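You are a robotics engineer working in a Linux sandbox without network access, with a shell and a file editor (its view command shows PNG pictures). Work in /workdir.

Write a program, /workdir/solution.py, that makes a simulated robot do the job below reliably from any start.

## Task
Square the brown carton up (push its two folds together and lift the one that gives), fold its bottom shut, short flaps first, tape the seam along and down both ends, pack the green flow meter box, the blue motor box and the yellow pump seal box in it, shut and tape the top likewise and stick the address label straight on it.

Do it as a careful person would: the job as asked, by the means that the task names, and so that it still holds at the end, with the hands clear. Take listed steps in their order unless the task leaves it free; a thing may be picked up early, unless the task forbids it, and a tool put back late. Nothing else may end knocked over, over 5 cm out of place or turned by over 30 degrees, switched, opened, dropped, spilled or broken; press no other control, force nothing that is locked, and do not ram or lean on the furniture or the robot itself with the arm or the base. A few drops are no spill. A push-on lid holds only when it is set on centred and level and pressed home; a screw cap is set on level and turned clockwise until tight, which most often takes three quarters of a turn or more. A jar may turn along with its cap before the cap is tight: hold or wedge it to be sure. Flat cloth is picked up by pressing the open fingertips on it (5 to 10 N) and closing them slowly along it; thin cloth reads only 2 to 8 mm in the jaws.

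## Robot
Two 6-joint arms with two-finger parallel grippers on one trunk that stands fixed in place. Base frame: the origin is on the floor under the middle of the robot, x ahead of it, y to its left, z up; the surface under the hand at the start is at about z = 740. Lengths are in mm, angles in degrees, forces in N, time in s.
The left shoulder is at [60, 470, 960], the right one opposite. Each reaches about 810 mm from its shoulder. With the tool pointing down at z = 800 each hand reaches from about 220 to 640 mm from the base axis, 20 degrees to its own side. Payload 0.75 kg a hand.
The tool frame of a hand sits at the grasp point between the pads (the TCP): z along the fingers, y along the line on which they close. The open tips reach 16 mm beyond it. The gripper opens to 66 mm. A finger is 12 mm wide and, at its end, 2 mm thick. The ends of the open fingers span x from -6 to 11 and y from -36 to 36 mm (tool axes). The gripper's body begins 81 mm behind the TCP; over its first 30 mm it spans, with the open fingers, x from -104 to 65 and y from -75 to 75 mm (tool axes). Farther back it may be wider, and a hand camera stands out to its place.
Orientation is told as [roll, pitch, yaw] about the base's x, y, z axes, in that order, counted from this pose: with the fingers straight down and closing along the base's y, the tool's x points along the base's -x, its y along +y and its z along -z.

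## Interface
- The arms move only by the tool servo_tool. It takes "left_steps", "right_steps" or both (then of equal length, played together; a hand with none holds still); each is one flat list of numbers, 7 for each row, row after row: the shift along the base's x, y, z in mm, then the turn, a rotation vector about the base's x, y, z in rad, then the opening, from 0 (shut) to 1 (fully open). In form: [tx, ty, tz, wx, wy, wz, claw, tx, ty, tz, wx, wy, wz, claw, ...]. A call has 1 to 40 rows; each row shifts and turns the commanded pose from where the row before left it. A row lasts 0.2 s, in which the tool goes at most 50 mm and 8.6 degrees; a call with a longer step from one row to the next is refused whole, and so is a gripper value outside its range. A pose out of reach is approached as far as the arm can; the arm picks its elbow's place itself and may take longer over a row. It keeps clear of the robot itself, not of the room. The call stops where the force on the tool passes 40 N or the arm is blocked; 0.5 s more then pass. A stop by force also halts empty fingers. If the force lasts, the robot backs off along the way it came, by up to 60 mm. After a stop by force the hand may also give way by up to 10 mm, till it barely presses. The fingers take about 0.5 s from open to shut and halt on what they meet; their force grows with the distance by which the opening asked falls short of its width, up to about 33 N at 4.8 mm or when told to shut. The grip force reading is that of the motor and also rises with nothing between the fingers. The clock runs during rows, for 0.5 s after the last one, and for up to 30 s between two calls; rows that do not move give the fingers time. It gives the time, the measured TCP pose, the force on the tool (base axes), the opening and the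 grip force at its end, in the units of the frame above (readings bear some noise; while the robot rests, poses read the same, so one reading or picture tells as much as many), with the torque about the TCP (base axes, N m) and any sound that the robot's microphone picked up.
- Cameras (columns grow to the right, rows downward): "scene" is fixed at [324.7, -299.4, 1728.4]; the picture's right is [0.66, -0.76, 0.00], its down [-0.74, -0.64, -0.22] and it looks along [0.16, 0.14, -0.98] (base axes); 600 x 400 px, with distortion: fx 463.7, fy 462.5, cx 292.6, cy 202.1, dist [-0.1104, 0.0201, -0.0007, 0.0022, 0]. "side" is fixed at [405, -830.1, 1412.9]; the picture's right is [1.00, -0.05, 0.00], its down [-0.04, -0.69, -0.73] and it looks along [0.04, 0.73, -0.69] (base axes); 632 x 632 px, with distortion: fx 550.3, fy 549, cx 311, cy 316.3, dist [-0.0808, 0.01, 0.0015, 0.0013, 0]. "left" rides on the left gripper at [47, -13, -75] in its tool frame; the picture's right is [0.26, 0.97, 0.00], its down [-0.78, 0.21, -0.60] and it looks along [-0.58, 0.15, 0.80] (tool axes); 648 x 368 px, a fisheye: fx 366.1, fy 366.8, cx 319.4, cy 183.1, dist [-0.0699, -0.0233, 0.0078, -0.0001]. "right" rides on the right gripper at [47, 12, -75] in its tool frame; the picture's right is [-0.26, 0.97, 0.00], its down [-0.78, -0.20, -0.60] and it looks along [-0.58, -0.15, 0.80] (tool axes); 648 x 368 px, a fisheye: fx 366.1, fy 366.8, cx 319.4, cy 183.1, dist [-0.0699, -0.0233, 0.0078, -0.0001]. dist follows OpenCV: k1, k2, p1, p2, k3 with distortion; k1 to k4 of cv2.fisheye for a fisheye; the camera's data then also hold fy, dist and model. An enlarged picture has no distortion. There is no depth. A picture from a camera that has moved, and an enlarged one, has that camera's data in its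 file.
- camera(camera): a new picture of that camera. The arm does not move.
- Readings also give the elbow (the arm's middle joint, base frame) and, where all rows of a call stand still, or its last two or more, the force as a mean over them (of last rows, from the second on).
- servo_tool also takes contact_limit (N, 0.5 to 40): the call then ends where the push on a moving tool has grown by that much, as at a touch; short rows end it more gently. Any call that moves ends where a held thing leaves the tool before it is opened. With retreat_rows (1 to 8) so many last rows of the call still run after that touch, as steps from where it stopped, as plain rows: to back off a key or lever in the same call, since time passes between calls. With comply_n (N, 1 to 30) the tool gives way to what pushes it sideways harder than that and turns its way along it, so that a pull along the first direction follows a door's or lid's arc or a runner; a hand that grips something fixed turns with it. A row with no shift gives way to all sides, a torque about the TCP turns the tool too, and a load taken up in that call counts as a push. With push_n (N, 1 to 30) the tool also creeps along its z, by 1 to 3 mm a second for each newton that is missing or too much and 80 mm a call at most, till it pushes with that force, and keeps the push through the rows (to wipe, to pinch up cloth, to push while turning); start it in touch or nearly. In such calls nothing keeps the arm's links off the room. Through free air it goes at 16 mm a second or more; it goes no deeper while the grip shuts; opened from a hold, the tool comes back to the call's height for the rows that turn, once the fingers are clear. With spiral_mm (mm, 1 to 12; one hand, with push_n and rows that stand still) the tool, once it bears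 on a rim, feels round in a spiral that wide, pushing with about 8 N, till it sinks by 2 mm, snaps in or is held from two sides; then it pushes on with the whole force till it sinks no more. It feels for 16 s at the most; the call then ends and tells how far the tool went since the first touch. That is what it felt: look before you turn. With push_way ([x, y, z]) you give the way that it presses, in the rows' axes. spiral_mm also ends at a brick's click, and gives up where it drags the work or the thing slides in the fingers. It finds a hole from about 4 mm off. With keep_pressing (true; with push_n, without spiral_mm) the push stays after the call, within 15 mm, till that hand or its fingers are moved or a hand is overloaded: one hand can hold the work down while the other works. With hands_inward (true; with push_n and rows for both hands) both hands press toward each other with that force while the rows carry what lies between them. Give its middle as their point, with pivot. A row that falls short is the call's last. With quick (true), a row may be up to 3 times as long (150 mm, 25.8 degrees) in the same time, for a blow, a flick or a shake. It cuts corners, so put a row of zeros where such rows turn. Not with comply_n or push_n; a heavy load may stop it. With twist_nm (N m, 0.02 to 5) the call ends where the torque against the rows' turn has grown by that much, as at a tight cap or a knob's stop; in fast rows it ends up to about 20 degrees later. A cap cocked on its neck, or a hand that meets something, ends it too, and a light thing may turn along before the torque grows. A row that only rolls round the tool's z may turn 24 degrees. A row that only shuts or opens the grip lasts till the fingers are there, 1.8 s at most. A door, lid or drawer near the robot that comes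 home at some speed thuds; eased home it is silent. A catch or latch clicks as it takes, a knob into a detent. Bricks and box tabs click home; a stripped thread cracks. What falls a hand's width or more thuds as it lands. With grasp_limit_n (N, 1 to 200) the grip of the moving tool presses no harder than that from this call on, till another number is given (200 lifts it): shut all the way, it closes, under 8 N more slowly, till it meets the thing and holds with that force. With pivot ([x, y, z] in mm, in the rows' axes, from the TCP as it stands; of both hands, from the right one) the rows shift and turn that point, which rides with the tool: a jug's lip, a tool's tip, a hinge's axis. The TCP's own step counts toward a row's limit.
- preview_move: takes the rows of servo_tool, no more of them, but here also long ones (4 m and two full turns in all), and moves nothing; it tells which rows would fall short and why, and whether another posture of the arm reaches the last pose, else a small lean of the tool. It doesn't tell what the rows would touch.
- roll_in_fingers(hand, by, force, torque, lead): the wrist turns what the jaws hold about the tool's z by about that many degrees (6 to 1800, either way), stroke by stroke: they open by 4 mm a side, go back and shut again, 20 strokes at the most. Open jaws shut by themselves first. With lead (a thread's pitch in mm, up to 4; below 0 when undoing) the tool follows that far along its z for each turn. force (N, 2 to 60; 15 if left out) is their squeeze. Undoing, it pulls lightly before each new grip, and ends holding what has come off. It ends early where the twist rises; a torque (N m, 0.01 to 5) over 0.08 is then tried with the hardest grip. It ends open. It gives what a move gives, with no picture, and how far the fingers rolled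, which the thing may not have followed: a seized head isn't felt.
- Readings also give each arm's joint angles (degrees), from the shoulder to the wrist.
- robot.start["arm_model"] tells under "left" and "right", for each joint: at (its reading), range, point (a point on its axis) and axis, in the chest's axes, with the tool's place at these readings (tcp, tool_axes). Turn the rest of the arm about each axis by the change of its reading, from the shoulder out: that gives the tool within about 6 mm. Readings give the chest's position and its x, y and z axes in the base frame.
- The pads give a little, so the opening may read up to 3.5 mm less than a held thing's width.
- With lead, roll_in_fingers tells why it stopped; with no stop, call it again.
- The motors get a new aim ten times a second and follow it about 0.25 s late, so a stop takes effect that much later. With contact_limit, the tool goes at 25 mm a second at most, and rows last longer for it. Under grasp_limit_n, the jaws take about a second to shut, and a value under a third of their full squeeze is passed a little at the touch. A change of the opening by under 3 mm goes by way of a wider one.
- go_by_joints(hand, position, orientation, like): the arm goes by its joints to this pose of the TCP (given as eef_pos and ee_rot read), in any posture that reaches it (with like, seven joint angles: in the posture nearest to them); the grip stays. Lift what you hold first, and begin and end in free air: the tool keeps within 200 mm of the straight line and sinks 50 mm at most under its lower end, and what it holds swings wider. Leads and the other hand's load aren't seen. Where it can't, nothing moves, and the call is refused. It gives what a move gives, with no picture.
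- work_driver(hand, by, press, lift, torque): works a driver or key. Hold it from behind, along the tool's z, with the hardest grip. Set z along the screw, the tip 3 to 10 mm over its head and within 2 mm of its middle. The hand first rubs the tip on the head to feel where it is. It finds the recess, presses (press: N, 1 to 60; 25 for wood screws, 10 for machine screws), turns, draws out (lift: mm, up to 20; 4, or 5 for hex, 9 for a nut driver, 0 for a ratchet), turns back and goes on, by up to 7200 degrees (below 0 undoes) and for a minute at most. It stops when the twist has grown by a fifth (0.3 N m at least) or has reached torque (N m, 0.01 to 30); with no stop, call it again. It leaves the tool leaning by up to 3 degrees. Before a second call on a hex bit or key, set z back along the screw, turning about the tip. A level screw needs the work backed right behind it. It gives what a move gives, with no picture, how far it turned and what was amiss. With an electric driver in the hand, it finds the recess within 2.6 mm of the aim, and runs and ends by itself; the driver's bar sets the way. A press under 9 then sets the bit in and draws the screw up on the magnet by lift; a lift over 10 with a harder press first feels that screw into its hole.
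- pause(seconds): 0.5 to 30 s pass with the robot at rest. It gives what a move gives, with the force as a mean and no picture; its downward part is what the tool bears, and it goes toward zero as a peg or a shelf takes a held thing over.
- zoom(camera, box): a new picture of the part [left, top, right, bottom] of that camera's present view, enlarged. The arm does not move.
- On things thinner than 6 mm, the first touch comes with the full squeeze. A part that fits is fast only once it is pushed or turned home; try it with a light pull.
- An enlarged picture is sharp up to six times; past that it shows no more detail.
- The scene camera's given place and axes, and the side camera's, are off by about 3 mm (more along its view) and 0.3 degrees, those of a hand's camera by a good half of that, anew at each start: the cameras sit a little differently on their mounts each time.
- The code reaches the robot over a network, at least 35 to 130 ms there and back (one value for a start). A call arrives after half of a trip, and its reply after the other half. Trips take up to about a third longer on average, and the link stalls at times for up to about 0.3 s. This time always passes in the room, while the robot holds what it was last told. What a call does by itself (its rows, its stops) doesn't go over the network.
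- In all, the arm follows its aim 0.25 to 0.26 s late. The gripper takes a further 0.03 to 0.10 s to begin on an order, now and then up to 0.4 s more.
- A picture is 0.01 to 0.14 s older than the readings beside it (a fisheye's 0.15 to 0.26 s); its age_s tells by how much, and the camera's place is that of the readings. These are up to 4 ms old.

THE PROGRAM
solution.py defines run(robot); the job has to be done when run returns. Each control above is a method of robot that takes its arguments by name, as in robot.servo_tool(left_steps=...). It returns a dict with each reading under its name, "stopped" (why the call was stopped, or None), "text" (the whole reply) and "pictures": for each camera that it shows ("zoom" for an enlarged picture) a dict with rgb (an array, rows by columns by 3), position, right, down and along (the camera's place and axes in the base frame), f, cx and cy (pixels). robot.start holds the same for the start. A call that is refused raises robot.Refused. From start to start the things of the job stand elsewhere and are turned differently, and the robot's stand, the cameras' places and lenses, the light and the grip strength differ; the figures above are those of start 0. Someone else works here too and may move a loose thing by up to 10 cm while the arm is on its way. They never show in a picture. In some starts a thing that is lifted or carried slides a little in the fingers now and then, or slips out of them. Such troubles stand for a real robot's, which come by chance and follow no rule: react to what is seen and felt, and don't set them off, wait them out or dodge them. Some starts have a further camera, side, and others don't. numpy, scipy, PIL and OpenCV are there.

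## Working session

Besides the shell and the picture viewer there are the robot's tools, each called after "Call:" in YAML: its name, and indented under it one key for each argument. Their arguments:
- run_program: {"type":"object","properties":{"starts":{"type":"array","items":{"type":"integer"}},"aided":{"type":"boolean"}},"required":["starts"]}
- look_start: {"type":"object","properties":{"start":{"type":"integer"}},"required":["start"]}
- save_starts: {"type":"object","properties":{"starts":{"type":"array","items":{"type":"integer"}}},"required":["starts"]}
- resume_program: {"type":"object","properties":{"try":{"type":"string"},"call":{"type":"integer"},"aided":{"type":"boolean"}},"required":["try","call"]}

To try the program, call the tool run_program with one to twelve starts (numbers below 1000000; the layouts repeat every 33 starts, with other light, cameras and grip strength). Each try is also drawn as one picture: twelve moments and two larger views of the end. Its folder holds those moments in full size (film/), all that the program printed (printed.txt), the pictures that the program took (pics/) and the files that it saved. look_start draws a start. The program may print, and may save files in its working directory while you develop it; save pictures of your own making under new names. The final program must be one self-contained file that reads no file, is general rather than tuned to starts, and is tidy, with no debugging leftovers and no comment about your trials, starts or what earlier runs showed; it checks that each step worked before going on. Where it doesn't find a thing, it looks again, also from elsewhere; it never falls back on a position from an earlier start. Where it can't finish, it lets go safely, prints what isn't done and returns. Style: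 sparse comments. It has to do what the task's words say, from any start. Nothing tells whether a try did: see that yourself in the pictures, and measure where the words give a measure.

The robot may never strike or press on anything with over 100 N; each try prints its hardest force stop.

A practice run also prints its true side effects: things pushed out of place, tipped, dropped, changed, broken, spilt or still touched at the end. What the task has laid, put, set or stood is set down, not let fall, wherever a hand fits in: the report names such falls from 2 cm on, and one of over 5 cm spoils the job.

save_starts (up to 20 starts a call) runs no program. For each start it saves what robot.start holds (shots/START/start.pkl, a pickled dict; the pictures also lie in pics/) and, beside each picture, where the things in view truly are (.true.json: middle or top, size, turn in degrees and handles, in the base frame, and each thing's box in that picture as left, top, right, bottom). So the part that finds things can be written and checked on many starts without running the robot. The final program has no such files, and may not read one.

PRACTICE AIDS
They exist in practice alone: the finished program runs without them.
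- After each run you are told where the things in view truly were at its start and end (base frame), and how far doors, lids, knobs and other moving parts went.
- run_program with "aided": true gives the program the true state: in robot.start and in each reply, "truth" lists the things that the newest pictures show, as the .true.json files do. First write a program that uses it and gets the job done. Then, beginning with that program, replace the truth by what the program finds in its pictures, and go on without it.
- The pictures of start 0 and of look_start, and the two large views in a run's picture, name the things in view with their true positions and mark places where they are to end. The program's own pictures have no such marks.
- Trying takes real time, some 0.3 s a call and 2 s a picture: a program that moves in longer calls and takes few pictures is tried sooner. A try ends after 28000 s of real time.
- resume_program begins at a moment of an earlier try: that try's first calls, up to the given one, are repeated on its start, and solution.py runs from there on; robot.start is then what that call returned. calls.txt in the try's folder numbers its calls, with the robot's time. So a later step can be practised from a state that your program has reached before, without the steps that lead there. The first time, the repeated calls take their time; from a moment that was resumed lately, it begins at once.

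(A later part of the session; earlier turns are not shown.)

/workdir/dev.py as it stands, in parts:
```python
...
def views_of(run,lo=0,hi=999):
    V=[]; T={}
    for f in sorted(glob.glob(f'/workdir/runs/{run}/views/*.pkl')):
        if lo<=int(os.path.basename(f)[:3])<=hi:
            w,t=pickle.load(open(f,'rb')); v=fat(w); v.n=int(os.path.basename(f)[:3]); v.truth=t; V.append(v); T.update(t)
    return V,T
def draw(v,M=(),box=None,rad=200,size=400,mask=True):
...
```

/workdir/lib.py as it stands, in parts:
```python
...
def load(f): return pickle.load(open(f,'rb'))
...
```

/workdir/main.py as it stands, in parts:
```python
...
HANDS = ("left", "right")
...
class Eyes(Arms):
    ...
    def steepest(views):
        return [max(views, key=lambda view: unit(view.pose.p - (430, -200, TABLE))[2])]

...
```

Call:
run_program:
  starts: [0,2,4,6,8,9,13,17,20,23,28,30]
  aided: true

```text
start 0: the program ran to its end; ended at 1172 s after 770 calls; force stops 0; side effects: none; picture: runs/080_start0/film.png
truly, at the start (base frame, mm): brown carton middle [444.0, -203.0, 742.0], turned -72.0 degrees; green flow meter box middle [384.0, -13.0, 759.0], turned 19.0 degrees; brown carton inside top [402.0, -216.0, 823.0], turned -72.0 degrees; blue motor box middle [574.0, -26.0, 760.0], turned -4.0 degrees; yellow pump seal box middle [324.0, 103.0, 754.0], turned 104.0 degrees; address label middle [533.0, 118.0, 815.0], turned -97.0 degrees; label feeder middle [566.0, 113.0, 777.0], turned -97.0 degrees; brown carton left bottom flap middle [353.0, -205.0, 748.0], turned to 0.0 degrees (shut 90.0, open 0.0); brown carton front bottom flap middle [357.0, -230.0, 742.0], turned to 0.0 degrees (shut 90.0, open 0.0); brown carton left wall middle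 [437.0, -179.0, 748.0], turned to 2.0 degrees (shut 90.0, open 0.0); brown carton left top flap middle [520.0, -152.0, 748.0], turned to 0.0 degrees (shut 90.0, open 0.0); brown carton back bottom flap middle [406.0, -383.0, 751.0], turned to 0.0 degrees (shut 90.0, open 0.0); brown carton front top flap middle [531.0, -175.0, 742.0], turned to 0.0 degrees (shut 90.0, open 0.0); brown carton back wall middle [493.0, -355.0, 751.0], turned to 178.0 degrees (shut 90.0, open 0.0); brown carton right bottom flap middle [417.0, -405.0, 745.0], turned to -0.0 degrees (shut 90.0, open 0.0); brown carton right wall middle [500.0, -379.0, 745.0], turned to 2.0 degrees (shut 90.0, open 0.0)
truly, at the end (base frame, mm): brown carton middle [439.0, -79.0, 792.0], turned -33.0 degrees; address label middle [413.0, -110.0, 845.0], turned -122.0 degrees; red tape gun middle [470.0, -621.0, 769.0], turned 35.0 degrees; torn diaphragm middle [370.0, 860.0, 748.0], turned -90.0 degrees
truly, parts that move: brown carton left bottom flap turns from 90 (shut) to 0 (open) degrees: 0 at the start, 0 to 140.5 on the way, 89.7 at the end; brown carton front bottom flap turns from 90 (shut) to 0 (open) degrees: 0 at the start, -1.5 to 90.3 on the way, 90 at the end; brown carton left wall turns from 90 (shut) to 0 (open) degrees: 2 at the start, 2 to 135 on the way, 89.9 at the end; brown carton left top flap turns from 90 (shut) to 0 (open) degrees: 0 at the start, 0 to 128.9 on the way, 90 at the end; brown carton back bottom flap turns from 90 (shut) to 0 (open) degrees: 0 at the start, -3.6 to 90.3 on the way, 90 at the end; brown carton front top flap turns from 90 (shut) to 0 (open) degrees: 0 at the start, -59.9 to 90.3 on the way, 90.3 at the end; brown carton back wall turns from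 90 (shut) to 0 (open) degrees: 178 at the start, 45 to 178 on the way, 90.1 at the end; brown carton right bottom flap turns from 90 (shut) to 0 (open) degrees: -0 at the start, -0 to 139.9 on the way, 89.7 at the end

start 2: the program ran to its end; ended at 1093 s after 701 calls; force stops 0; side effects: none; picture: runs/080_start2/film.png
truly, at the start (base frame, mm): brown carton middle [437.0, -243.0, 742.0], turned -11.0 degrees; green flow meter box middle [439.0, 201.0, 759.0], turned -140.0 degrees; brown carton inside top [429.0, -287.0, 823.0], turned -11.0 degrees; blue motor box middle [463.0, -39.0, 760.0], turned 143.0 degrees; yellow pump seal box middle [316.0, -53.0, 754.0], turned -109.0 degrees; address label middle [568.0, 113.0, 815.0], turned -72.0 degrees; brown carton left wall middle [413.0, -239.0, 748.0], turned to 2.0 degrees (shut 90.0, open 0.0); brown carton left bottom flap middle [396.0, -324.0, 748.0], turned to 0.0 degrees (shut 90.0, open 0.0); brown carton front bottom flap middle [420.0, -333.0, 742.0], turned to 0.0 degrees (shut 90.0, open 0.0); brown carton left top flap middle [430.0, -153.0, 748.0], turned to 0.0 degrees (shut 90.0, open 0.0); brown carton front top flap middle [455.0, -154.0, 742.0], turned to 0.0 degrees (shut 90.0, open 0.0); label feeder middle [599.0, 123.0, 777.0], turned -72.0 degrees; brown carton back wall middle [594.0, -274.0, 751.0], turned to 178.0 degrees (shut 90.0, open 0.0); brown carton back bottom flap middle [576.0, -364.0, 751.0], turned to 0.0 degrees (shut 90.0, open 0.0); brown carton back top flap middle [612.0, -185.0, 751.0], turned to 0.0 degrees (shut 90.0, open 0.0)
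truly, at the end (base frame, mm): brown carton middle [430.0, -67.0, 792.0], turned -30.0 degrees; blue motor box middle [379.0, -79.0, 767.0], turned 145.0 degrees; address label middle [409.0, -100.0, 845.0], turned -120.0 degrees; red tape gun middle [445.0, -566.0, 769.0], turned 19.0 degrees
truly, parts that move: brown carton left wall turns from 90 (shut) to 0 (open) degrees: 2 at the start, 2 to 135 on the way, 90.2 at the end; brown carton left bottom flap turns from 90 (shut) to 0 (open) degrees: 0 at the start, 0 to 140.9 on the way, 89.7 at the end; brown carton front bottom flap turns from 90 (shut) to 0 (open) degrees: 0 at the start, 0 to 90.3 on the way, 90 at the end; brown carton left top flap turns from 90 (shut) to 0 (open) degrees: 0 at the start, 0 to 128.9 on the way, 90 at the end; brown carton front top flap turns from 90 (shut) to 0 (open) degrees: 0 at the start, -61.8 to 90.3 on the way, 90.3 at the end; brown carton back wall turns from 90 (shut) to 0 (open) degrees: 178 at the start, 45 to 178 on the way, 89.8 at the end; brown carton back bottom flap turns from 90 (shut) to 0 (open) degrees: 0 at the start, -2.8 to 90.3 on the way, 90 at the end; brown carton back top flap turns from 90 (shut) to 0 (open) degrees: 0 at the start, -54.7 to 90.3 on the way, 90.1 at the end

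start 4: the program ran to its end; ended at 587 s after 380 calls; force stops 0; side effects: none; picture: runs/080_start4/film.png
truly, at the start (base frame, mm): brown carton middle [456.0, -287.0, 742.0], turned -15.0 degrees; green flow meter box middle [508.0, 71.0, 759.0], turned 48.0 degrees; brown carton inside top [444.0, -330.0, 823.0], turned -15.0 degrees; blue motor box middle [325.0, -64.0, 760.0], turned -100.0 degrees; yellow pump seal box middle [478.0, -76.0, 754.0], turned 104.0 degrees; address label middle [617.0, -58.0, 815.0], turned -86.0 degrees; brown carton left bottom flap middle [409.0, -365.0, 748.0], turned to 0.0 degrees (shut 90.0, open 0.0); brown carton left wall middle [431.0, -281.0, 748.0], turned to 2.0 degrees (shut 90.0, open 0.0); brown carton front bottom flap middle [433.0, -375.0, 742.0], turned to 0.0 degrees (shut 90.0, open 0.0); brown carton left top flap middle [454.0, -196.0, 748.0], turned to 0.0 degrees (shut 90.0, open 0.0); brown carton front top flap middle [479.0, -199.0, 742.0], turned to 0.0 degrees (shut 90.0, open 0.0); brown carton back bottom flap middle [587.0, -416.0, 751.0], turned to 0.0 degrees (shut 90.0, open 0.0); brown carton back wall middle [610.0, -328.0, 751.0], turned to 178.0 degrees (shut 90.0, open 0.0); torn diaphragm middle [420.0, 810.0, 748.0], turned -90.0 degrees; brown carton right bottom flap middle [613.0, -418.0, 745.0], turned to -0.0 degrees (shut 90.0, open 0.0); brown carton back top flap middle [633.0, -239.0, 751.0], turned to 0.0 degrees (shut 90.0, open 0.0)
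truly, at the end (base frame, mm): brown carton middle [343.0, -9.0, 871.0], turned 155.0 degrees; green flow meter box middle [310.0, 167.0, 759.0], turned 68.0 degrees; brown carton inside top [308.0, -83.0, 916.0], turned 155.0 degrees; blue motor box middle [387.0, 262.0, 760.0], turned -115.0 degrees; yellow pump seal box middle [453.0, 145.0, 754.0], turned -123.0 degrees; address label middle [617.0, -58.0, 815.0], turned -86.0 degrees; brown carton back bottom flap middle [290.0, -120.0, 922.0], turned to 90.3 degrees (shut 90.0, open 0.0); brown carton front bottom flap middle [326.0, -46.0, 922.0], turned to 90.3 degrees (shut 90.0, open 0.0); brown carton left bottom flap middle [368.0, -111.0, 918.0], turned to 90.2 degrees (shut 90.0, open 0.0); brown carton right bottom flap middle [248.0, -55.0, 918.0], turned to 90.2 degrees (shut 90.0, open 0.0); brown carton back wall middle [272.0, -157.0, 871.0], turned to 90.4 degrees (shut 90.0, open 0.0); brown carton left wall middle [404.0, -129.0, 871.0], turned to 89.6 degrees (shut 90.0, open 0.0); brown carton right wall middle [211.0, -38.0, 871.0], turned to 89.6 degrees (shut 90.0, open 0.0); brown carton back top flap middle [272.0, -157.0, 780.0], turned to -0.7 degrees (shut 90.0, open 0.0); brown carton left top flap middle [403.0, -128.0, 784.0], turned to 1.5 degrees (shut 90.0, open 0.0); brown carton front top flap middle [343.0, -10.0, 780.0], turned to 1.1 degrees (shut 90.0, open 0.0)
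truly, parts that move: brown carton left bottom flap turns from 90 (shut) to 0 (open) degrees: 0 at the start, 0 to 140.1 on the way, 90.2 at the end; brown carton left wall turns from 90 (shut) to 0 (open) degrees: 2 at the start, 2 to 135 on the way, 89.6 at the end; brown carton front bottom flap turns from 90 (shut) to 0 (open) degrees: 0 at the start, -1 to 90.3 on the way, 90.3 at the end; brown carton left top flap turns from 90 (shut) to 0 (open) degrees: 0 at the start, 0 to 1.7 on the way, 1.5 at the end; brown carton front top flap turns from 90 (shut) to 0 (open) degrees: 0 at the start, -1.2 to 2.7 on the way, 1.1 at the end; brown carton back bottom flap turns from 90 (shut) to 0 (open) degrees: 0 at the start, -2.4 to 90.4 on the way, 90.3 at the end; brown carton back wall turns from 90 (shut) to 0 (open) degrees: 178 at the start, 45 to 178 on the way, 90.4 at the end; brown carton right bottom flap turns from 90 (shut) to 0 (open) degrees: -0 at the start, -0 to 139.7 on the way, 90.2 at the end
582s a thing slipped out of the fingers ['lay_strip:69', 'lay_strip:1849']
585s the right hand has no free way to [ 318. -590. 1044.] ['return_gun:1904', 'rest:827']
585s the right hand has no free way to [ 318. -590. 1044.] ['return_gun:1904', 'rest:827']
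tape1 SystemError('enough') [16, 2060, 14]

start 6: the program ran to its end; ended at 1131 s after 718 calls; force stops 0; side effects: none; picture: runs/080_start6/film.png
truly, at the start (base frame, mm): brown carton middle [480.0, -130.0, 742.0], turned -90.0 degrees; green flow meter box middle [340.0, 173.0, 759.0], turned 74.0 degrees; brown carton inside top [435.0, -130.0, 823.0], turned -90.0 degrees; blue motor box middle [580.0, 19.0, 760.0], turned 104.0 degrees; yellow pump seal box middle [415.0, 55.0, 754.0], turned 104.0 degrees; address label middle [568.0, 160.0, 815.0], turned -90.0 degrees; brown carton back bottom flap middle [389.0, -290.0, 751.0], turned to 0.0 degrees (shut 90.0, open 0.0); brown carton right bottom flap middle [393.0, -315.0, 745.0], turned to -0.0 degrees (shut 90.0, open 0.0); brown carton front bottom flap middle [389.0, -130.0, 742.0], turned to 0.0 degrees (shut 90.0, open 0.0); brown carton left bottom flap middle [393.0, -105.0, 748.0], turned to 0.0 degrees (shut 90.0, open 0.0); brown carton back wall middle [480.0, -290.0, 751.0], turned to 178.0 degrees (shut 90.0, open 0.0); brown carton right wall middle [480.0, -315.0, 745.0], turned to 2.0 degrees (shut 90.0, open 0.0); brown carton left wall middle [480.0, -105.0, 748.0], turned to 2.0 degrees (shut 90.0, open 0.0); brown carton back top flap middle [571.0, -290.0, 751.0], turned to 0.0 degrees (shut 90.0, open 0.0); label feeder middle [601.0, 160.0, 777.0], turned -90.0 degrees; brown carton right top flap middle [568.0, -315.0, 745.0], turned to -0.0 degrees (shut 90.0, open 0.0)
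truly, at the end (base frame, mm): brown carton middle [435.0, -59.0, 792.0], turned -33.0 degrees; address label middle [411.0, -95.0, 845.0], turned -123.0 degrees; red tape gun middle [516.0, -566.0, 769.0], turned 7.0 degrees
truly, parts that move: brown carton back bottom flap turns from 90 (shut) to 0 (open) degrees: 0 at the start, -2.5 to 90.3 on the way, 90 at the end; brown carton right bottom flap turns from 90 (shut) to 0 (open) degrees: -0 at the start, -0 to 140.1 on the way, 89.7 at the end; brown carton front bottom flap turns from 90 (shut) to 0 (open) degrees: 0 at the start, -1.5 to 90.3 on the way, 90 at the end; brown carton left bottom flap turns from 90 (shut) to 0 (open) degrees: 0 at the start, 0 to 140.7 on the way, 89.7 at the end; brown carton back wall turns from 90 (shut) to 0 (open) degrees: 178 at the start, 45 to 178 on the way, 90 at the end; brown carton right wall turns from 90 (shut) to 0 (open) degrees: 2 at the start, 2 to 135 on the way, 90 at the end; brown carton left wall turns from 90 (shut) to 0 (open) degrees: 2 at the start, 2 to 135 on the way, 90 at the end; brown carton back top flap turns from 90 (shut) to 0 (open) degrees: 0 at the start, -55.2 to 90.3 on the way, 90 at the end

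start 8: the program ran to its end; ended at 1199 s after 720 calls; force stops 0; side effects: none; picture: runs/080_start8/film.png
truly, at the start (base frame, mm): green flow meter box middle [316.0, 23.0, 759.0], turned 63.0 degrees; brown carton inside top [465.0, -185.0, 823.0], turned -88.0 degrees; blue motor box middle [381.0, 128.0, 760.0], turned 26.0 degrees; yellow pump seal box middle [478.0, 30.0, 754.0], turned -9.0 degrees; address label middle [497.0, 168.0, 815.0], turned -105.0 degrees; brown carton left bottom flap middle [421.0, -161.0, 748.0], turned to 0.0 degrees (shut 90.0, open 0.0); brown carton front bottom flap middle [418.0, -187.0, 742.0], turned to 0.0 degrees (shut 90.0, open 0.0); brown carton left wall middle [509.0, -159.0, 748.0], turned to 2.0 degrees (shut 90.0, open 0.0); brown carton back bottom flap middle [423.0, -346.0, 751.0], turned to 0.0 degrees (shut 90.0, open 0.0); brown carton right bottom flap middle [427.0, -371.0, 745.0], turned to -0.0 degrees (shut 90.0, open 0.0); brown carton back wall middle [514.0, -344.0, 751.0], turned to 178.0 degrees (shut 90.0, open 0.0); brown carton left top flap middle [596.0, -157.0, 748.0], turned to 0.0 degrees (shut 90.0, open 0.0); brown carton front top flap middle [601.0, -182.0, 742.0], turned to 0.0 degrees (shut 90.0, open 0.0); brown carton right wall middle [515.0, -369.0, 745.0], turned to 2.0 degrees (shut 90.0, open 0.0); label feeder middle [529.0, 159.0, 777.0], turned -105.0 degrees; brown carton back top flap middle [605.0, -341.0, 751.0], turned to 0.0 degrees (shut 90.0, open 0.0)
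truly, at the end (base frame, mm): brown carton middle [432.0, -56.0, 792.0], turned -30.0 degrees; address label middle [413.0, -92.0, 845.0], turned -120.0 degrees; red tape gun middle [498.0, -647.0, 769.0], turned -13.0 degrees; torn diaphragm middle [370.0, 860.0, 748.0], turned -90.0 degrees
truly, parts that move: brown carton left bottom flap turns from 90 (shut) to 0 (open) degrees: 0 at the start, 0 to 141.8 on the way, 89.7 at the end; brown carton front bottom flap turns from 90 (shut) to 0 (open) degrees: 0 at the start, 0 to 90.3 on the way, 90 at the end; brown carton left wall turns from 90 (shut) to 0 (open) degrees: 2 at the start, 2 to 135 on the way, 89.9 at the end; brown carton back bottom flap turns from 90 (shut) to 0 (open) degrees: 0 at the start, -2.4 to 90.3 on the way, 90 at the end; brown carton right bottom flap turns from 90 (shut) to 0 (open) degrees: -0 at the start, -0 to 141.1 on the way, 89.7 at the end; brown carton back wall turns from 90 (shut) to 0 (open) degrees: 178 at the start, 45 to 178 on the way, 90.1 at the end; brown carton left top flap turns from 90 (shut) to 0 (open) degrees: 0 at the start, 0 to 128.9 on the way, 90 at the end; brown carton front top flap turns from 90 (shut) to 0 (open) degrees: 0 at the start, -57.2 to 90.3 on the way, 90.3 at the end

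start 9: the program ran to its end; ended at 1111 s after 715 calls; force stops 0; side effects: none; picture: runs/080_start9/film.png
truly, at the start (base frame, mm): brown carton middle [480.0, -195.0, 742.0], turned -57.0 degrees; green flow meter box middle [349.0, 56.0, 759.0], turned -45.0 degrees; brown carton inside top [443.0, -219.0, 823.0], turned -57.0 degrees; blue motor box middle [308.0, -64.0, 760.0], turned 152.0 degrees; yellow pump seal box middle [331.0, 191.0, 754.0], turned 12.0 degrees; address label middle [537.0, 99.0, 815.0], turned -66.0 degrees; brown carton left bottom flap middle [393.0, -222.0, 748.0], turned to 0.0 degrees (shut 90.0, open 0.0); brown carton front bottom flap middle [404.0, -245.0, 742.0], turned to 0.0 degrees (shut 90.0, open 0.0); brown carton left wall middle [466.0, -174.0, 748.0], turned to 2.0 degrees (shut 90.0, open 0.0); brown carton left top flap middle [540.0, -126.0, 748.0], turned to 0.0 degrees (shut 90.0, open 0.0); brown carton back bottom flap middle [491.0, -379.0, 751.0], turned to 0.0 degrees (shut 90.0, open 0.0); brown carton front top flap middle [557.0, -145.0, 742.0], turned to 0.0 degrees (shut 90.0, open 0.0); brown carton back wall middle [567.0, -329.0, 751.0], turned to 178.0 degrees (shut 90.0, open 0.0); brown carton right bottom flap middle [508.0, -398.0, 745.0], turned to -0.0 degrees (shut 90.0, open 0.0); label feeder middle [567.0, 113.0, 777.0], turned -66.0 degrees; brown carton back top flap middle [644.0, -279.0, 751.0], turned to 0.0 degrees (shut 90.0, open 0.0)
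truly, at the end (base frame, mm): brown carton middle [435.0, -55.0, 792.0], turned -23.0 degrees; blue motor box middle [375.0, -77.0, 767.0], turned 157.0 degrees; address label middle [418.0, -90.0, 846.0], turned -119.0 degrees; red tape gun middle [499.0, -636.0, 769.0], turned -13.0 degrees; torn diaphragm middle [370.0, 860.0, 748.0], turned -90.0 degrees
truly, parts that move: brown carton left bottom flap turns from 90 (shut) to 0 (open) degrees: 0 at the start, 0 to 140.9 on the way, 89.7 at the end; brown carton front bottom flap turns from 90 (shut) to 0 (open) degrees: 0 at the start, -1.5 to 90.3 on the way, 90 at the end; brown carton left wall turns from 90 (shut) to 0 (open) degrees: 2 at the start, 2 to 135 on the way, 90.1 at the end; brown carton left top flap turns from 90 (shut) to 0 (open) degrees: 0 at the start, 0 to 129 on the way, 90 at the end; brown carton back bottom flap turns from 90 (shut) to 0 (open) degrees: 0 at the start, -3 to 90.3 on the way, 90 at the end; brown carton front top flap turns from 90 (shut) to 0 (open) degrees: 0 at the start, -61.6 to 90.3 on the way, 90.2 at the end; brown carton back wall turns from 90 (shut) to 0 (open) degrees: 178 at the start, 45 to 178 on the way, 89.9 at the end; brown carton right bottom flap turns from 90 (shut) to 0 (open) degrees: -0 at the start, -0 to 140.4 on the way, 89.7 at the end

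start 13: the program ran to its end; ended at 1025 s after 655 calls; force stops 0; side effects: none; picture: runs/080_start13/film.png
truly, at the start (base frame, mm): brown carton middle [440.0, -105.0, 742.0], turned -63.0 degrees; green flow meter box middle [478.0, 271.0, 759.0], turned 38.0 degrees; brown carton inside top [401.0, -125.0, 823.0], turned -63.0 degrees; blue motor box middle [335.0, 105.0, 760.0], turned 118.0 degrees; yellow pump seal box middle [474.0, 127.0, 754.0], turned -67.0 degrees; address label middle [599.0, 174.0, 815.0], turned -78.0 degrees; brown carton left bottom flap middle [351.0, -122.0, 748.0], turned to 0.0 degrees (shut 90.0, open 0.0); brown carton front bottom flap middle [359.0, -146.0, 742.0], turned to 0.0 degrees (shut 90.0, open 0.0); brown carton left wall middle [429.0, -82.0, 748.0], turned to 2.0 degrees (shut 90.0, open 0.0); brown carton left top flap middle [506.0, -42.0, 748.0], turned to 0.0 degrees (shut 90.0, open 0.0); brown carton front top flap middle [521.0, -63.0, 742.0], turned to 0.0 degrees (shut 90.0, open 0.0); brown carton back bottom flap middle [432.0, -289.0, 751.0], turned to 0.0 degrees (shut 90.0, open 0.0); brown carton back wall middle [513.0, -247.0, 751.0], turned to 178.0 degrees (shut 90.0, open 0.0); brown carton right bottom flap middle [447.0, -309.0, 745.0], turned to -0.0 degrees (shut 90.0, open 0.0); brown carton right wall middle [525.0, -269.0, 745.0], turned to 2.0 degrees (shut 90.0, open 0.0); brown carton back top flap middle [595.0, -205.0, 751.0], turned to 0.0 degrees (shut 90.0, open 0.0)
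truly, at the end (base frame, mm): brown carton middle [436.0, -69.0, 792.0], turned -31.0 degrees; address label middle [412.0, -109.0, 845.0], turned -122.0 degrees; red tape gun middle [510.0, -511.0, 769.0], turned 16.0 degrees
truly, parts that move: brown carton left bottom flap turns from 90 (shut) to 0 (open) degrees: 0 at the start, 0 to 140.7 on the way, 89.7 at the end; brown carton front bottom flap turns from 90 (shut) to 0 (open) degrees: 0 at the start, -0.2 to 90.3 on the way, 90 at the end; brown carton left wall turns from 90 (shut) to 0 (open) degrees: 2 at the start, 2 to 135 on the way, 89.8 at the end; brown carton left top flap turns from 90 (shut) to 0 (open) degrees: 0 at the start, 0 to 128.9 on the way, 90 at the end; brown carton front top flap turns from 90 (shut) to 0 (open) degrees: 0 at the start, -60 to 90.3 on the way, 90.3 at the end; brown carton back bottom flap turns from 90 (shut) to 0 (open) degrees: 0 at the start, -2.4 to 90.3 on the way, 90 at the end; brown carton back wall turns from 90 (shut) to 0 (open) degrees: 178 at the start, 45 to 178 on the way, 90.2 at the end; brown carton right bottom flap turns from 90 (shut) to 0 (open) degrees: -0 at the start, -0 to 139.8 on the way, 89.7 at the end

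start 17: the program ran to its end; ended at 1214 s after 770 calls; force stops 0; side effects: none; picture: runs/080_start17/film.png
truly, at the start (base frame, mm): green flow meter box middle [545.0, 35.0, 759.0], turned -25.0 degrees; brown carton inside top [547.0, -197.0, 823.0], turned -138.0 degrees; blue motor box middle [398.0, 41.0, 760.0], turned -32.0 degrees; yellow pump seal box middle [352.0, 162.0, 754.0], turned 123.0 degrees; address label middle [493.0, 206.0, 815.0], turned -124.0 degrees; label feeder middle [521.0, 188.0, 777.0], turned -124.0 degrees; brown carton back bottom flap middle [397.0, -270.0, 751.0], turned to 0.0 degrees (shut 90.0, open 0.0); brown carton right bottom flap middle [381.0, -290.0, 745.0], turned to -0.0 degrees (shut 90.0, open 0.0); brown carton front bottom flap middle [515.0, -162.0, 742.0], turned to 0.0 degrees (shut 90.0, open 0.0); brown carton back wall middle [459.0, -338.0, 751.0], turned to 178.0 degrees (shut 90.0, open 0.0); brown carton left bottom flap middle [536.0, -148.0, 748.0], turned to 0.0 degrees (shut 90.0, open 0.0); brown carton left wall middle [595.0, -213.0, 748.0], turned to 2.0 degrees (shut 90.0, open 0.0); brown carton back top flap middle [521.0, -405.0, 751.0], turned to 0.0 degrees (shut 90.0, open 0.0)
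truly, at the end (base frame, mm): brown carton middle [429.0, -63.0, 792.0], turned -31.0 degrees; blue motor box middle [368.0, -76.0, 767.0], turned -35.0 degrees; address label middle [407.0, -95.0, 845.0], turned -124.0 degrees; red tape gun middle [521.0, -594.0, 769.0], turned -5.0 degrees
truly, parts that move: brown carton back bottom flap turns from 90 (shut) to 0 (open) degrees: 0 at the start, -2.9 to 90.3 on the way, 90 at the end; brown carton right bottom flap turns from 90 (shut) to 0 (open) degrees: -0 at the start, -0 to 140.7 on the way, 89.7 at the end; brown carton front bottom flap turns from 90 (shut) to 0 (open) degrees: 0 at the start, 0 to 90.3 on the way, 90 at the end; brown carton back wall turns from 90 (shut) to 0 (open) degrees: 178 at the start, 45 to 178 on the way, 89.8 at the end; brown carton left bottom flap turns from 90 (shut) to 0 (open) degrees: 0 at the start, 0 to 141.3 on the way, 89.7 at the end; brown carton left wall turns from 90 (shut) to 0 (open) degrees: 2 at the start, 2 to 135 on the way, 90.2 at the end; brown carton back top flap turns from 90 (shut) to 0 (open) degrees: 0 at the start, -56 to 90.3 on the way, 90.1 at the end; brown carton front top flap turns from 90 (shut) to 0 (open) degrees: 0 at the start, -62 to 90.3 on the way, 90.3 at the end
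1005s a thing slipped out of the fingers ['return_gun:1903', 'put_gun:1807']

start 20: the program ran to its end; ended at 996 s after 637 calls; force stops 0; side effects: none; picture: runs/080_start20/film.png
truly, at the start (base frame, mm): brown carton middle [442.0, -60.0, 742.0], turned -100.0 degrees; green flow meter box middle [382.0, 138.0, 759.0], turned 157.0 degrees; brown carton inside top [398.0, -53.0, 823.0], turned -100.0 degrees; blue motor box middle [358.0, 354.0, 760.0], turned -173.0 degrees; yellow pump seal box middle [541.0, 172.0, 754.0], turned 107.0 degrees; address label middle [666.0, 225.0, 815.0], turned -96.0 degrees; brown carton left bottom flap middle [360.0, -20.0, 748.0], turned to 0.0 degrees (shut 90.0, open 0.0); brown carton front bottom flap middle [352.0, -44.0, 742.0], turned to 0.0 degrees (shut 90.0, open 0.0); brown carton left wall middle [446.0, -36.0, 748.0], turned to 2.0 degrees (shut 90.0, open 0.0); brown carton back bottom flap middle [324.0, -202.0, 751.0], turned to 0.0 degrees (shut 90.0, open 0.0); brown carton back wall middle [413.0, -218.0, 751.0], turned to 178.0 degrees (shut 90.0, open 0.0); brown carton right bottom flap middle [323.0, -227.0, 745.0], turned to -0.0 degrees (shut 90.0, open 0.0); brown carton left top flap middle [532.0, -51.0, 748.0], turned to 0.0 degrees (shut 90.0, open 0.0); brown carton right wall middle [409.0, -243.0, 745.0], turned to 2.0 degrees (shut 90.0, open 0.0); brown carton front top flap middle [532.0, -77.0, 742.0], turned to 0.0 degrees (shut 90.0, open 0.0); brown carton back top flap middle [503.0, -234.0, 751.0], turned to 0.0 degrees (shut 90.0, open 0.0)
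truly, at the end (base frame, mm): brown carton middle [444.0, -67.0, 792.0], turned -32.0 degrees; address label middle [419.0, -102.0, 845.0], turned -123.0 degrees; red tape gun middle [542.0, -492.0, 769.0], turned 2.0 degrees
truly, parts that move: brown carton left bottom flap turns from 90 (shut) to 0 (open) degrees: 0 at the start, 0 to 140.4 on the way, 89.7 at the end; brown carton front bottom flap turns from 90 (shut) to 0 (open) degrees: 0 at the start, 0 to 90.3 on the way, 90 at the end; brown carton left wall turns from 90 (shut) to 0 (open) degrees: 2 at the start, 2 to 135 on the way, 90.6 at the end; brown carton back bottom flap turns from 90 (shut) to 0 (open) degrees: 0 at the start, -2.9 to 90.3 on the way, 90 at the end; brown carton back wall turns from 90 (shut) to 0 (open) degrees: 178 at the start, 45 to 178 on the way, 89.4 at the end; brown carton right bottom flap turns from 90 (shut) to 0 (open) degrees: -0 at the start, -0 to 140.4 on the way, 89.7 at the end; brown carton left top flap turns from 90 (shut) to 0 (open) degrees: 0 at the start, 0 to 128.9 on the way, 90 at the end; brown carton right wall turns from 90 (shut) to 0 (open) degrees: 2 at the start, 2 to 135 on the way, 90.6 at the end

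start 23: the program ran to its end; ended at 1119 s after 697 calls; force stops 0; side effects: none; picture: runs/080_start23/film.png
truly, at the start (base frame, mm): brown carton middle [393.0, -111.0, 742.0], turned -83.0 degrees; green flow meter box middle [318.0, 151.0, 759.0], turned -5.0 degrees; brown carton inside top [349.0, -116.0, 823.0], turned -83.0 degrees; blue motor box middle [423.0, 85.0, 760.0], turned -162.0 degrees; yellow pump seal box middle [320.0, 236.0, 754.0], turned 99.0 degrees; address label middle [525.0, 134.0, 815.0], turned -110.0 degrees; brown carton left bottom flap middle [303.0, -96.0, 748.0], turned to 0.0 degrees (shut 90.0, open 0.0); brown carton left wall middle [390.0, -86.0, 748.0], turned to 2.0 degrees (shut 90.0, open 0.0); brown carton front bottom flap middle [303.0, -121.0, 742.0], turned to 0.0 degrees (shut 90.0, open 0.0); brown carton left top flap middle [477.0, -75.0, 748.0], turned to 0.0 degrees (shut 90.0, open 0.0); brown carton front top flap middle [484.0, -100.0, 742.0], turned to 0.0 degrees (shut 90.0, open 0.0); brown carton back bottom flap middle [322.0, -280.0, 751.0], turned to 0.0 degrees (shut 90.0, open 0.0); brown carton back wall middle [413.0, -269.0, 751.0], turned to 178.0 degrees (shut 90.0, open 0.0); brown carton back top flap middle [503.0, -258.0, 751.0], turned to 0.0 degrees (shut 90.0, open 0.0); label feeder middle [556.0, 123.0, 777.0], turned -110.0 degrees
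truly, at the end (base frame, mm): brown carton middle [438.0, -65.0, 792.0], turned -29.0 degrees; address label middle [410.0, -102.0, 845.0], turned -119.0 degrees; red tape gun middle [463.0, -544.0, 769.0], turned 1.0 degrees; torn diaphragm middle [370.0, 910.0, 748.0], turned -90.0 degrees
truly, parts that move: brown carton left bottom flap turns from 90 (shut) to 0 (open) degrees: 0 at the start, 0 to 141.3 on the way, 89.7 at the end; brown carton left wall turns from 90 (shut) to 0 (open) degrees: 2 at the start, 2 to 135 on the way, 90 at the end; brown carton front bottom flap turns from 90 (shut) to 0 (open) degrees: 0 at the start, 0 to 90.3 on the way, 90 at the end; brown carton left top flap turns from 90 (shut) to 0 (open) degrees: 0 at the start, 0 to 128.9 on the way, 90 at the end; brown carton front top flap turns from 90 (shut) to 0 (open) degrees: 0 at the start, -52.8 to 90.3 on the way, 90.3 at the end; brown carton back bottom flap turns from 90 (shut) to 0 (open) degrees: 0 at the start, -2.5 to 90.3 on the way, 90 at the end; brown carton back wall turns from 90 (shut) to 0 (open) degrees: 178 at the start, 45 to 178 on the way, 90 at the end; brown carton back top flap turns from 90 (shut) to 0 (open) degrees: 0 at the start, -55.7 to 90.3 on the way, 90.1 at the end
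917s a thing slipped out of the fingers ['lay_strip:69', 'lay_strip:1834']

start 28: the program ran to its end; ended at 518 s after 360 calls; force stops 0; side effects: pk meter on the floor; pk meter was dropped, not set down; picture: runs/080_start28/film.png
truly, at the start (base frame, mm): brown carton middle [424.0, -253.0, 742.0], turned -86.0 degrees; green flow meter box middle [329.0, 229.0, 759.0], turned -111.0 degrees; brown carton inside top [380.0, -256.0, 823.0], turned -86.0 degrees; blue motor box middle [482.0, 251.0, 760.0], turned 46.0 degrees; yellow pump seal box middle [381.0, -27.0, 754.0], turned 68.0 degrees; address label middle [590.0, 71.0, 815.0], turned -70.0 degrees; brown carton left bottom flap middle [335.0, -234.0, 748.0], turned to 0.0 degrees (shut 90.0, open 0.0); brown carton left wall middle [422.0, -228.0, 748.0], turned to 2.0 degrees (shut 90.0, open 0.0); brown carton front bottom flap middle [333.0, -260.0, 742.0], turned to 0.0 degrees (shut 90.0, open 0.0); brown carton left top flap middle [510.0, -222.0, 748.0], turned to 0.0 degrees (shut 90.0, open 0.0); brown carton front top flap middle [515.0, -247.0, 742.0], turned to 0.0 degrees (shut 90.0, open 0.0); brown carton back bottom flap middle [344.0, -419.0, 751.0], turned to 0.0 degrees (shut 90.0, open 0.0); brown carton back wall middle [435.0, -413.0, 751.0], turned to 178.0 degrees (shut 90.0, open 0.0); brown carton back top flap middle [526.0, -406.0, 751.0], turned to 0.0 degrees (shut 90.0, open 0.0); label feeder middle [621.0, 82.0, 777.0], turned -70.0 degrees
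truly, at the end (base frame, mm): brown carton middle [430.0, -59.0, 792.0], turned -32.0 degrees; brown carton inside top [387.0, -129.0, 748.0], turned -32.0 degrees; blue motor box middle [482.0, 251.0, 760.0], turned 46.0 degrees; yellow pump seal box middle [472.0, 128.0, 754.0], turned -125.0 degrees; address label middle [590.0, 71.0, 815.0], turned -70.0 degrees; red tape gun middle [524.0, -601.0, 769.0], turned 3.0 degrees; brown carton back top flap middle [334.0, -212.0, 880.0], turned to -24.2 degrees (shut 90.0, open 0.0); torn diaphragm middle [420.0, 910.0, 748.0], turned -90.0 degrees
truly, parts that move: brown carton left bottom flap turns from 90 (shut) to 0 (open) degrees: 0 at the start, 0 to 140.7 on the way, 89.9 at the end; brown carton left wall turns from 90 (shut) to 0 (open) degrees: 2 at the start, 2 to 135 on the way, 90.2 at the end; brown carton front bottom flap turns from 90 (shut) to 0 (open) degrees: 0 at the start, 0 to 90.3 on the way, 90.2 at the end; brown carton left top flap turns from 90 (shut) to 0 (open) degrees: 0 at the start, 0 to 0 on the way, 0 at the end; brown carton front top flap turns from 90 (shut) to 0 (open) degrees: 0 at the start, -62.2 to 1.3 on the way, -29.5 at the end; brown carton back bottom flap turns from 90 (shut) to 0 (open) degrees: 0 at the start, -3.2 to 90.3 on the way, 90.1 at the end; brown carton back wall turns from 90 (shut) to 0 (open) degrees: 178 at the start, 45 to 178 on the way, 89.8 at the end; brown carton back top flap turns from 90 (shut) to 0 (open) degrees: 0 at the start, -53.1 to 3.9 on the way, -24.2 at the end
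511s the left hand has no free way to [ 506.  134. 1076.] ['pack:1184', 'carry:1125']
pack KeyError('green') [16, 2060, 10, 2032, 1177]

start 30: the program ran to its end; ended at 570 s after 384 calls; force stops 0; side effects: pk carton back bottom is still touched; pk carton front bottom is still touched; pk carton left bottom is still touched; pk carton right bottom is still touched; picture: runs/080_start30/film.png
truly, at the start (base frame, mm): brown carton middle [355.0, -148.0, 742.0], turned -71.0 degrees; green flow meter box middle [335.0, 170.0, 759.0], turned -22.0 degrees; brown carton inside top [313.0, -163.0, 823.0], turned -71.0 degrees; blue motor box middle [521.0, -41.0, 760.0], turned 164.0 degrees; yellow pump seal box middle [401.0, 66.0, 754.0], turned 147.0 degrees; address label middle [582.0, 107.0, 815.0], turned -50.0 degrees; label feeder middle [607.0, 128.0, 777.0], turned -50.0 degrees; brown carton left bottom flap middle [264.0, -153.0, 748.0], turned to 0.0 degrees (shut 90.0, open 0.0); brown carton left top flap middle [429.0, -95.0, 748.0], turned to 0.0 degrees (shut 90.0, open 0.0); brown carton left wall middle [347.0, -124.0, 748.0], turned to 2.0 degrees (shut 90.0, open 0.0); brown carton front bottom flap middle [269.0, -178.0, 742.0], turned to 0.0 degrees (shut 90.0, open 0.0); brown carton front top flap middle [441.0, -118.0, 742.0], turned to 0.0 degrees (shut 90.0, open 0.0); brown carton back bottom flap middle [322.0, -329.0, 751.0], turned to 0.0 degrees (shut 90.0, open 0.0); brown carton back wall middle [408.0, -299.0, 751.0], turned to 178.0 degrees (shut 90.0, open 0.0); brown carton right bottom flap middle [334.0, -352.0, 745.0], turned to -0.0 degrees (shut 90.0, open 0.0); brown carton right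 wall middle [416.0, -323.0, 745.0], turned to 2.0 degrees (shut 90.0, open 0.0)
truly, at the end (base frame, mm): brown carton middle [436.0, -65.0, 871.0], turned 156.0 degrees; green flow meter box middle [335.0, 170.0, 759.0], turned -22.0 degrees; brown carton inside top [403.0, -140.0, 916.0], turned 156.0 degrees; blue motor box middle [538.0, 229.0, 760.0], turned 56.0 degrees; yellow pump seal box middle [459.0, 152.0, 754.0], turned -123.0 degrees; address label middle [582.0, 107.0, 815.0], turned -50.0 degrees; brown carton front bottom flap middle [421.0, -100.0, 937.0], turned to 67.7 degrees (shut 90.0, open 0.0); brown carton back bottom flap middle [382.0, -176.0, 925.0], turned to 85.6 degrees (shut 90.0, open 0.0); brown carton left bottom flap middle [498.0, -182.0, 959.0], turned to 0.4 degrees (shut 90.0, open 0.0); brown carton right bottom flap middle [306.0, -97.0, 959.0], turned to 4.1 degrees (shut 90.0, open 0.0); brown carton back wall middle [365.0, -213.0, 871.0], turned to 91.8 degrees (shut 90.0, open 0.0); brown carton left wall middle [498.0, -182.0, 871.0], turned to 88.2 degrees (shut 90.0, open 0.0); brown carton right wall middle [303.0, -96.0, 871.0], turned to 88.2 degrees (shut 90.0, open 0.0); brown carton back top flap middle [365.0, -213.0, 780.0], turned to 0.4 degrees (shut 90.0, open 0.0); brown carton left top flap middle [498.0, -182.0, 784.0], turned to 0.0 degrees (shut 90.0, open 0.0); brown carton front top flap middle [436.0, -66.0, 780.0], turned to 1.6 degrees (shut 90.0, open 0.0)
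truly, parts that move: brown carton left bottom flap turns from 90 (shut) to 0 (open) degrees: 0 at the start, -7.8 to 0.7 on the way, 0.4 at the end; brown carton left top flap turns from 90 (shut) to 0 (open) degrees: 0 at the start, 0 to 0 on the way, 0 at the end; brown carton left wall turns from 90 (shut) to 0 (open) degrees: 2 at the start, 2 to 135 on the way, 88.2 at the end; brown carton front bottom flap turns from 90 (shut) to 0 (open) degrees: 0 at the start, 0 to 70.8 on the way, 67.7 at the end; brown carton front top flap turns from 90 (shut) to 0 (open) degrees: 0 at the start, -10.1 to 8.3 on the way, 1.6 at the end; brown carton back bottom flap turns from 90 (shut) to 0 (open) degrees: 0 at the start, -2.4 to 87.2 on the way, 85.6 at the end; brown carton back wall turns from 90 (shut) to 0 (open) degrees: 178 at the start, 45 to 178 on the way, 91.8 at the end; brown carton right bottom flap turns from 90 (shut) to 0 (open) degrees: -0 at the start, -10.7 to 5.4 on the way, 4.1 at the end
453s the flaps do not stay folded []
shut1 SystemError('stage too long') [16, 2060, 10, 1670, 1648]
```

```bash
cd /workdir
cp main.py main_080.py
cat > ends.py <<'E'
import sys; from dev import *
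ims=[]
for d in sorted(glob.glob(f'runs/{sys.argv[1]}_start*')):
    st=d.split('start')[1]
    if sys.argv[2:] and st not in sys.argv[2:]: continue
    fs=sorted(glob.glob(d+'/views/*.pkl'))[-3:]; V=[fat(pickle.load(open(f,'rb'))[0]) for f in fs]; V=[v for v in V if v.name not in HANDS]
    v=Eyes.steepest(V)[0]
    im=draw(v,box=v.est['carton'].p+Z*50,rad=150,size=330,mask=False); cv2.putText(im,st,(4,22),0,.8,(0,0,255),2); ims.append(im)
n=(len(ims)+3)//4*4; ims+=[ims[0]*0]*(n-len(ims))
cv2.imwrite('v/a.png',np.vstack([np.hstack(ims[i:i+4]) for i in range(0,n,4)]))
E
./py ends.py 080
```

```text
(no output)
```

View /workdir/v/a.png

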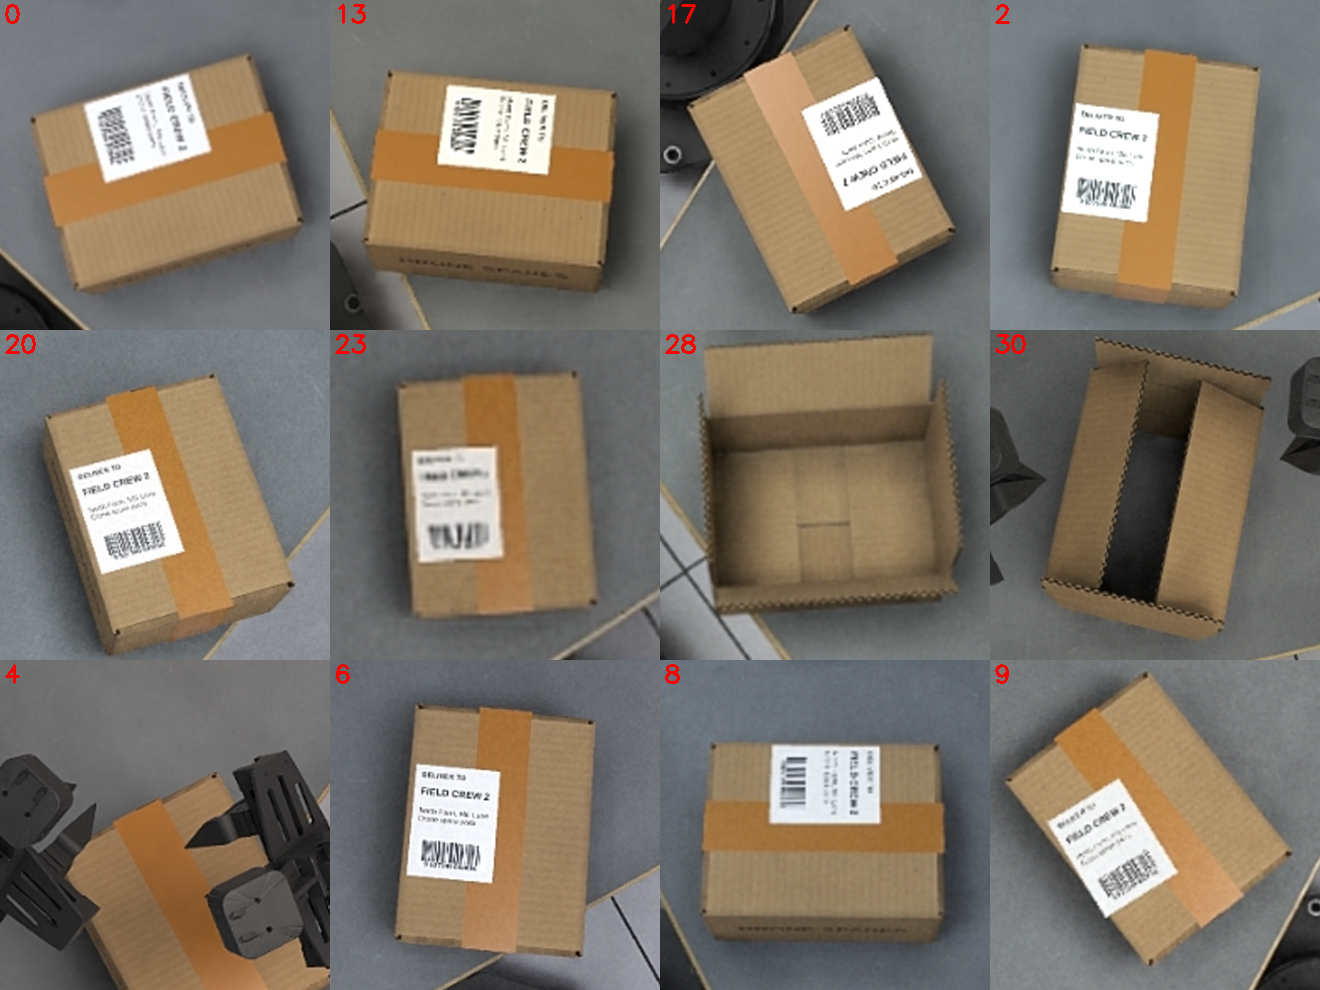

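View /workdir/runs/080_start0/film.png

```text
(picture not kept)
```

```bash
cd /workdir; f(){ cut -c1-${W:-175} | sed 's/ bb=90//;s/ fb=90//;s/ lb=90//;s/ rb=90//;s/ lw=90//'; }; echo ==4; awk '/MARK shut1/{f=1} f{print}' runs/080_start4/log.txt | grep -E 'lay_strip|roll|rips|stuck|taped|TROUB|recover' | grep -v -E ':18(3[4-9]|40|5[5-9]) ' | f | head -42; sed -n '1849p' main.py
```

```text
==4
  rips 0
#313 457s roll:1824 R 482 -198 1103 e -2 0 -1 r4 w22 f13 F -3 2 0 | c 374 -134 872 y148 t90 G 119 -3 -8 9 -0 est 110 1 -4 7 -1  heard: rip, rip
#314 460s lay_strip:1843 R 457 -183 1128 e -1 1 -1 r1 w22 f14 F -0 0 0 | c 374 -134 872 y148 t90 G 103 -3 17 13 0 est 98 2 21 13 -0 
  rips 2
#315 464s roll:1824 R 405 -150 1118 e -4 -3 2 r2 w22 f12 F -1 1 -6 | c 376 -132 871 y148 t90 G 46 -9 10 15 0 est 40 -3 13 14 -0  heard: rip, rip
#316 467s lay_strip:1846 L 411 -82 955 e -4 -2 5 r1 w20 f18 | c 376 -133 871 y148 t90 ft=3 G 44 -10 10 15 0 est 40 -3 13 14 -0 
#317 468s lay_strip:1848 L 411 -82 940 e 2 3 1 r1 w20 f23 F 0 0 -12 | c 376 -133 871 y148 t90 ft=3 G 45 -9 10 15 0 est 39 -4 13 14 -0 
#319 478s roll:1824 R 224 -34 1095 e -3 -1 1 r4 w22 f10 F -1 1 -6 | c 376 -133 871 y148 t90 ft=3 G -96 -5 11 39 -1 est -105 0 8 37 -2  heard: rip
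  rips 9
#320 482s lay_strip:1851 R 166 3 1045 e -1 -2 -1 r0 w22 f2 F 0 0 -1 | c 376 -133 871 y148 t90 ft=3 G -122 -7 -11 55 0 est -127 -1 -12 54 -0 
#321 485s roll:1824 R 171 -0 997 e -1 -3 4 r3 w23 f8 F 4 -2 -1 | c 376 -133 871 y148 t90 ft=3 G -121 -13 -61 52 2 est -114 -3 -49 58 1  heard: rip
  rips 1
  stuck False
  rips 0
#365 565s roll:1824 R 485 -193 1104 e -9 4 -11 r4 w22 f11 F -3 2 0 | c 374 -138 871 y148 t90 bt=3 G 120 -4 -133 8 -0 est 99 -5 -13 6 1 
#366 568s lay_strip:1843 R 460 -177 1129 e -1 -3 -13 r2 w22 f15 F -0 0 0 | c 374 -138 871 y148 t90 bt=3 G 123 -7 -109 12 1 est 97 -8 10 12 2 
  rips 0
#367 572s roll:1824 R 407 -144 1119 e 10 -20 -27 r5 w24 f17 F -1 1 -6 | c 374 -138 871 y148 t90 bt=3 G 155 -22 -119 27 2 est 60 -25 -15 14 4 
#368 575s lay_strip:1846 L 411 -80 955 e -4 -1 1 r1 w20 f19 | c 307 -86 871 y155 t90 G 119 -21 -140 8 -2 est 30 -18 -14 12 4 
#369 576s lay_strip:1848 L 411 -80 940 e 2 2 1 r1 w20 f23 F 0 0 -12 | c 307 -86 871 y155 t90 G 120 -23 -140 8 -1 est 31 -18 -14 12 4 
#370 582s roll:1824 R 226 -29 1096 e 81 -60 -14 r17 w0 f6 F -1 1 -6 | c 308 -83 871 y155 t90 lb=91 rb=91 STOP stopped in row 25 (right hand): the held thing 
TROUBLE Slipped('a thing slipped out of the fingers') tape:1896 lay_strip:69 lay_strip:1849 roll:1824
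#374 585s recover:2047 L 418 -55 1056 e 6 -10 46 r5 w20 f24 | c 308 -83 871 y155 t90 
TROUBLE Trouble('the right hand has no free way to [ 318. -590. 1044.]') tape:1889 return_gun:1904 rest:827 route:809
TROUBLE Trouble('the right hand has no free way to [ 318. -590. 1044.]') tape:1889 return_gun:1904 rest:827 route:809
        self.roll([(35, WHEEL, 17), (-95, WHEEL, 40)], -1.5, 6.5)
```

View /workdir/runs/080_start4/film.png

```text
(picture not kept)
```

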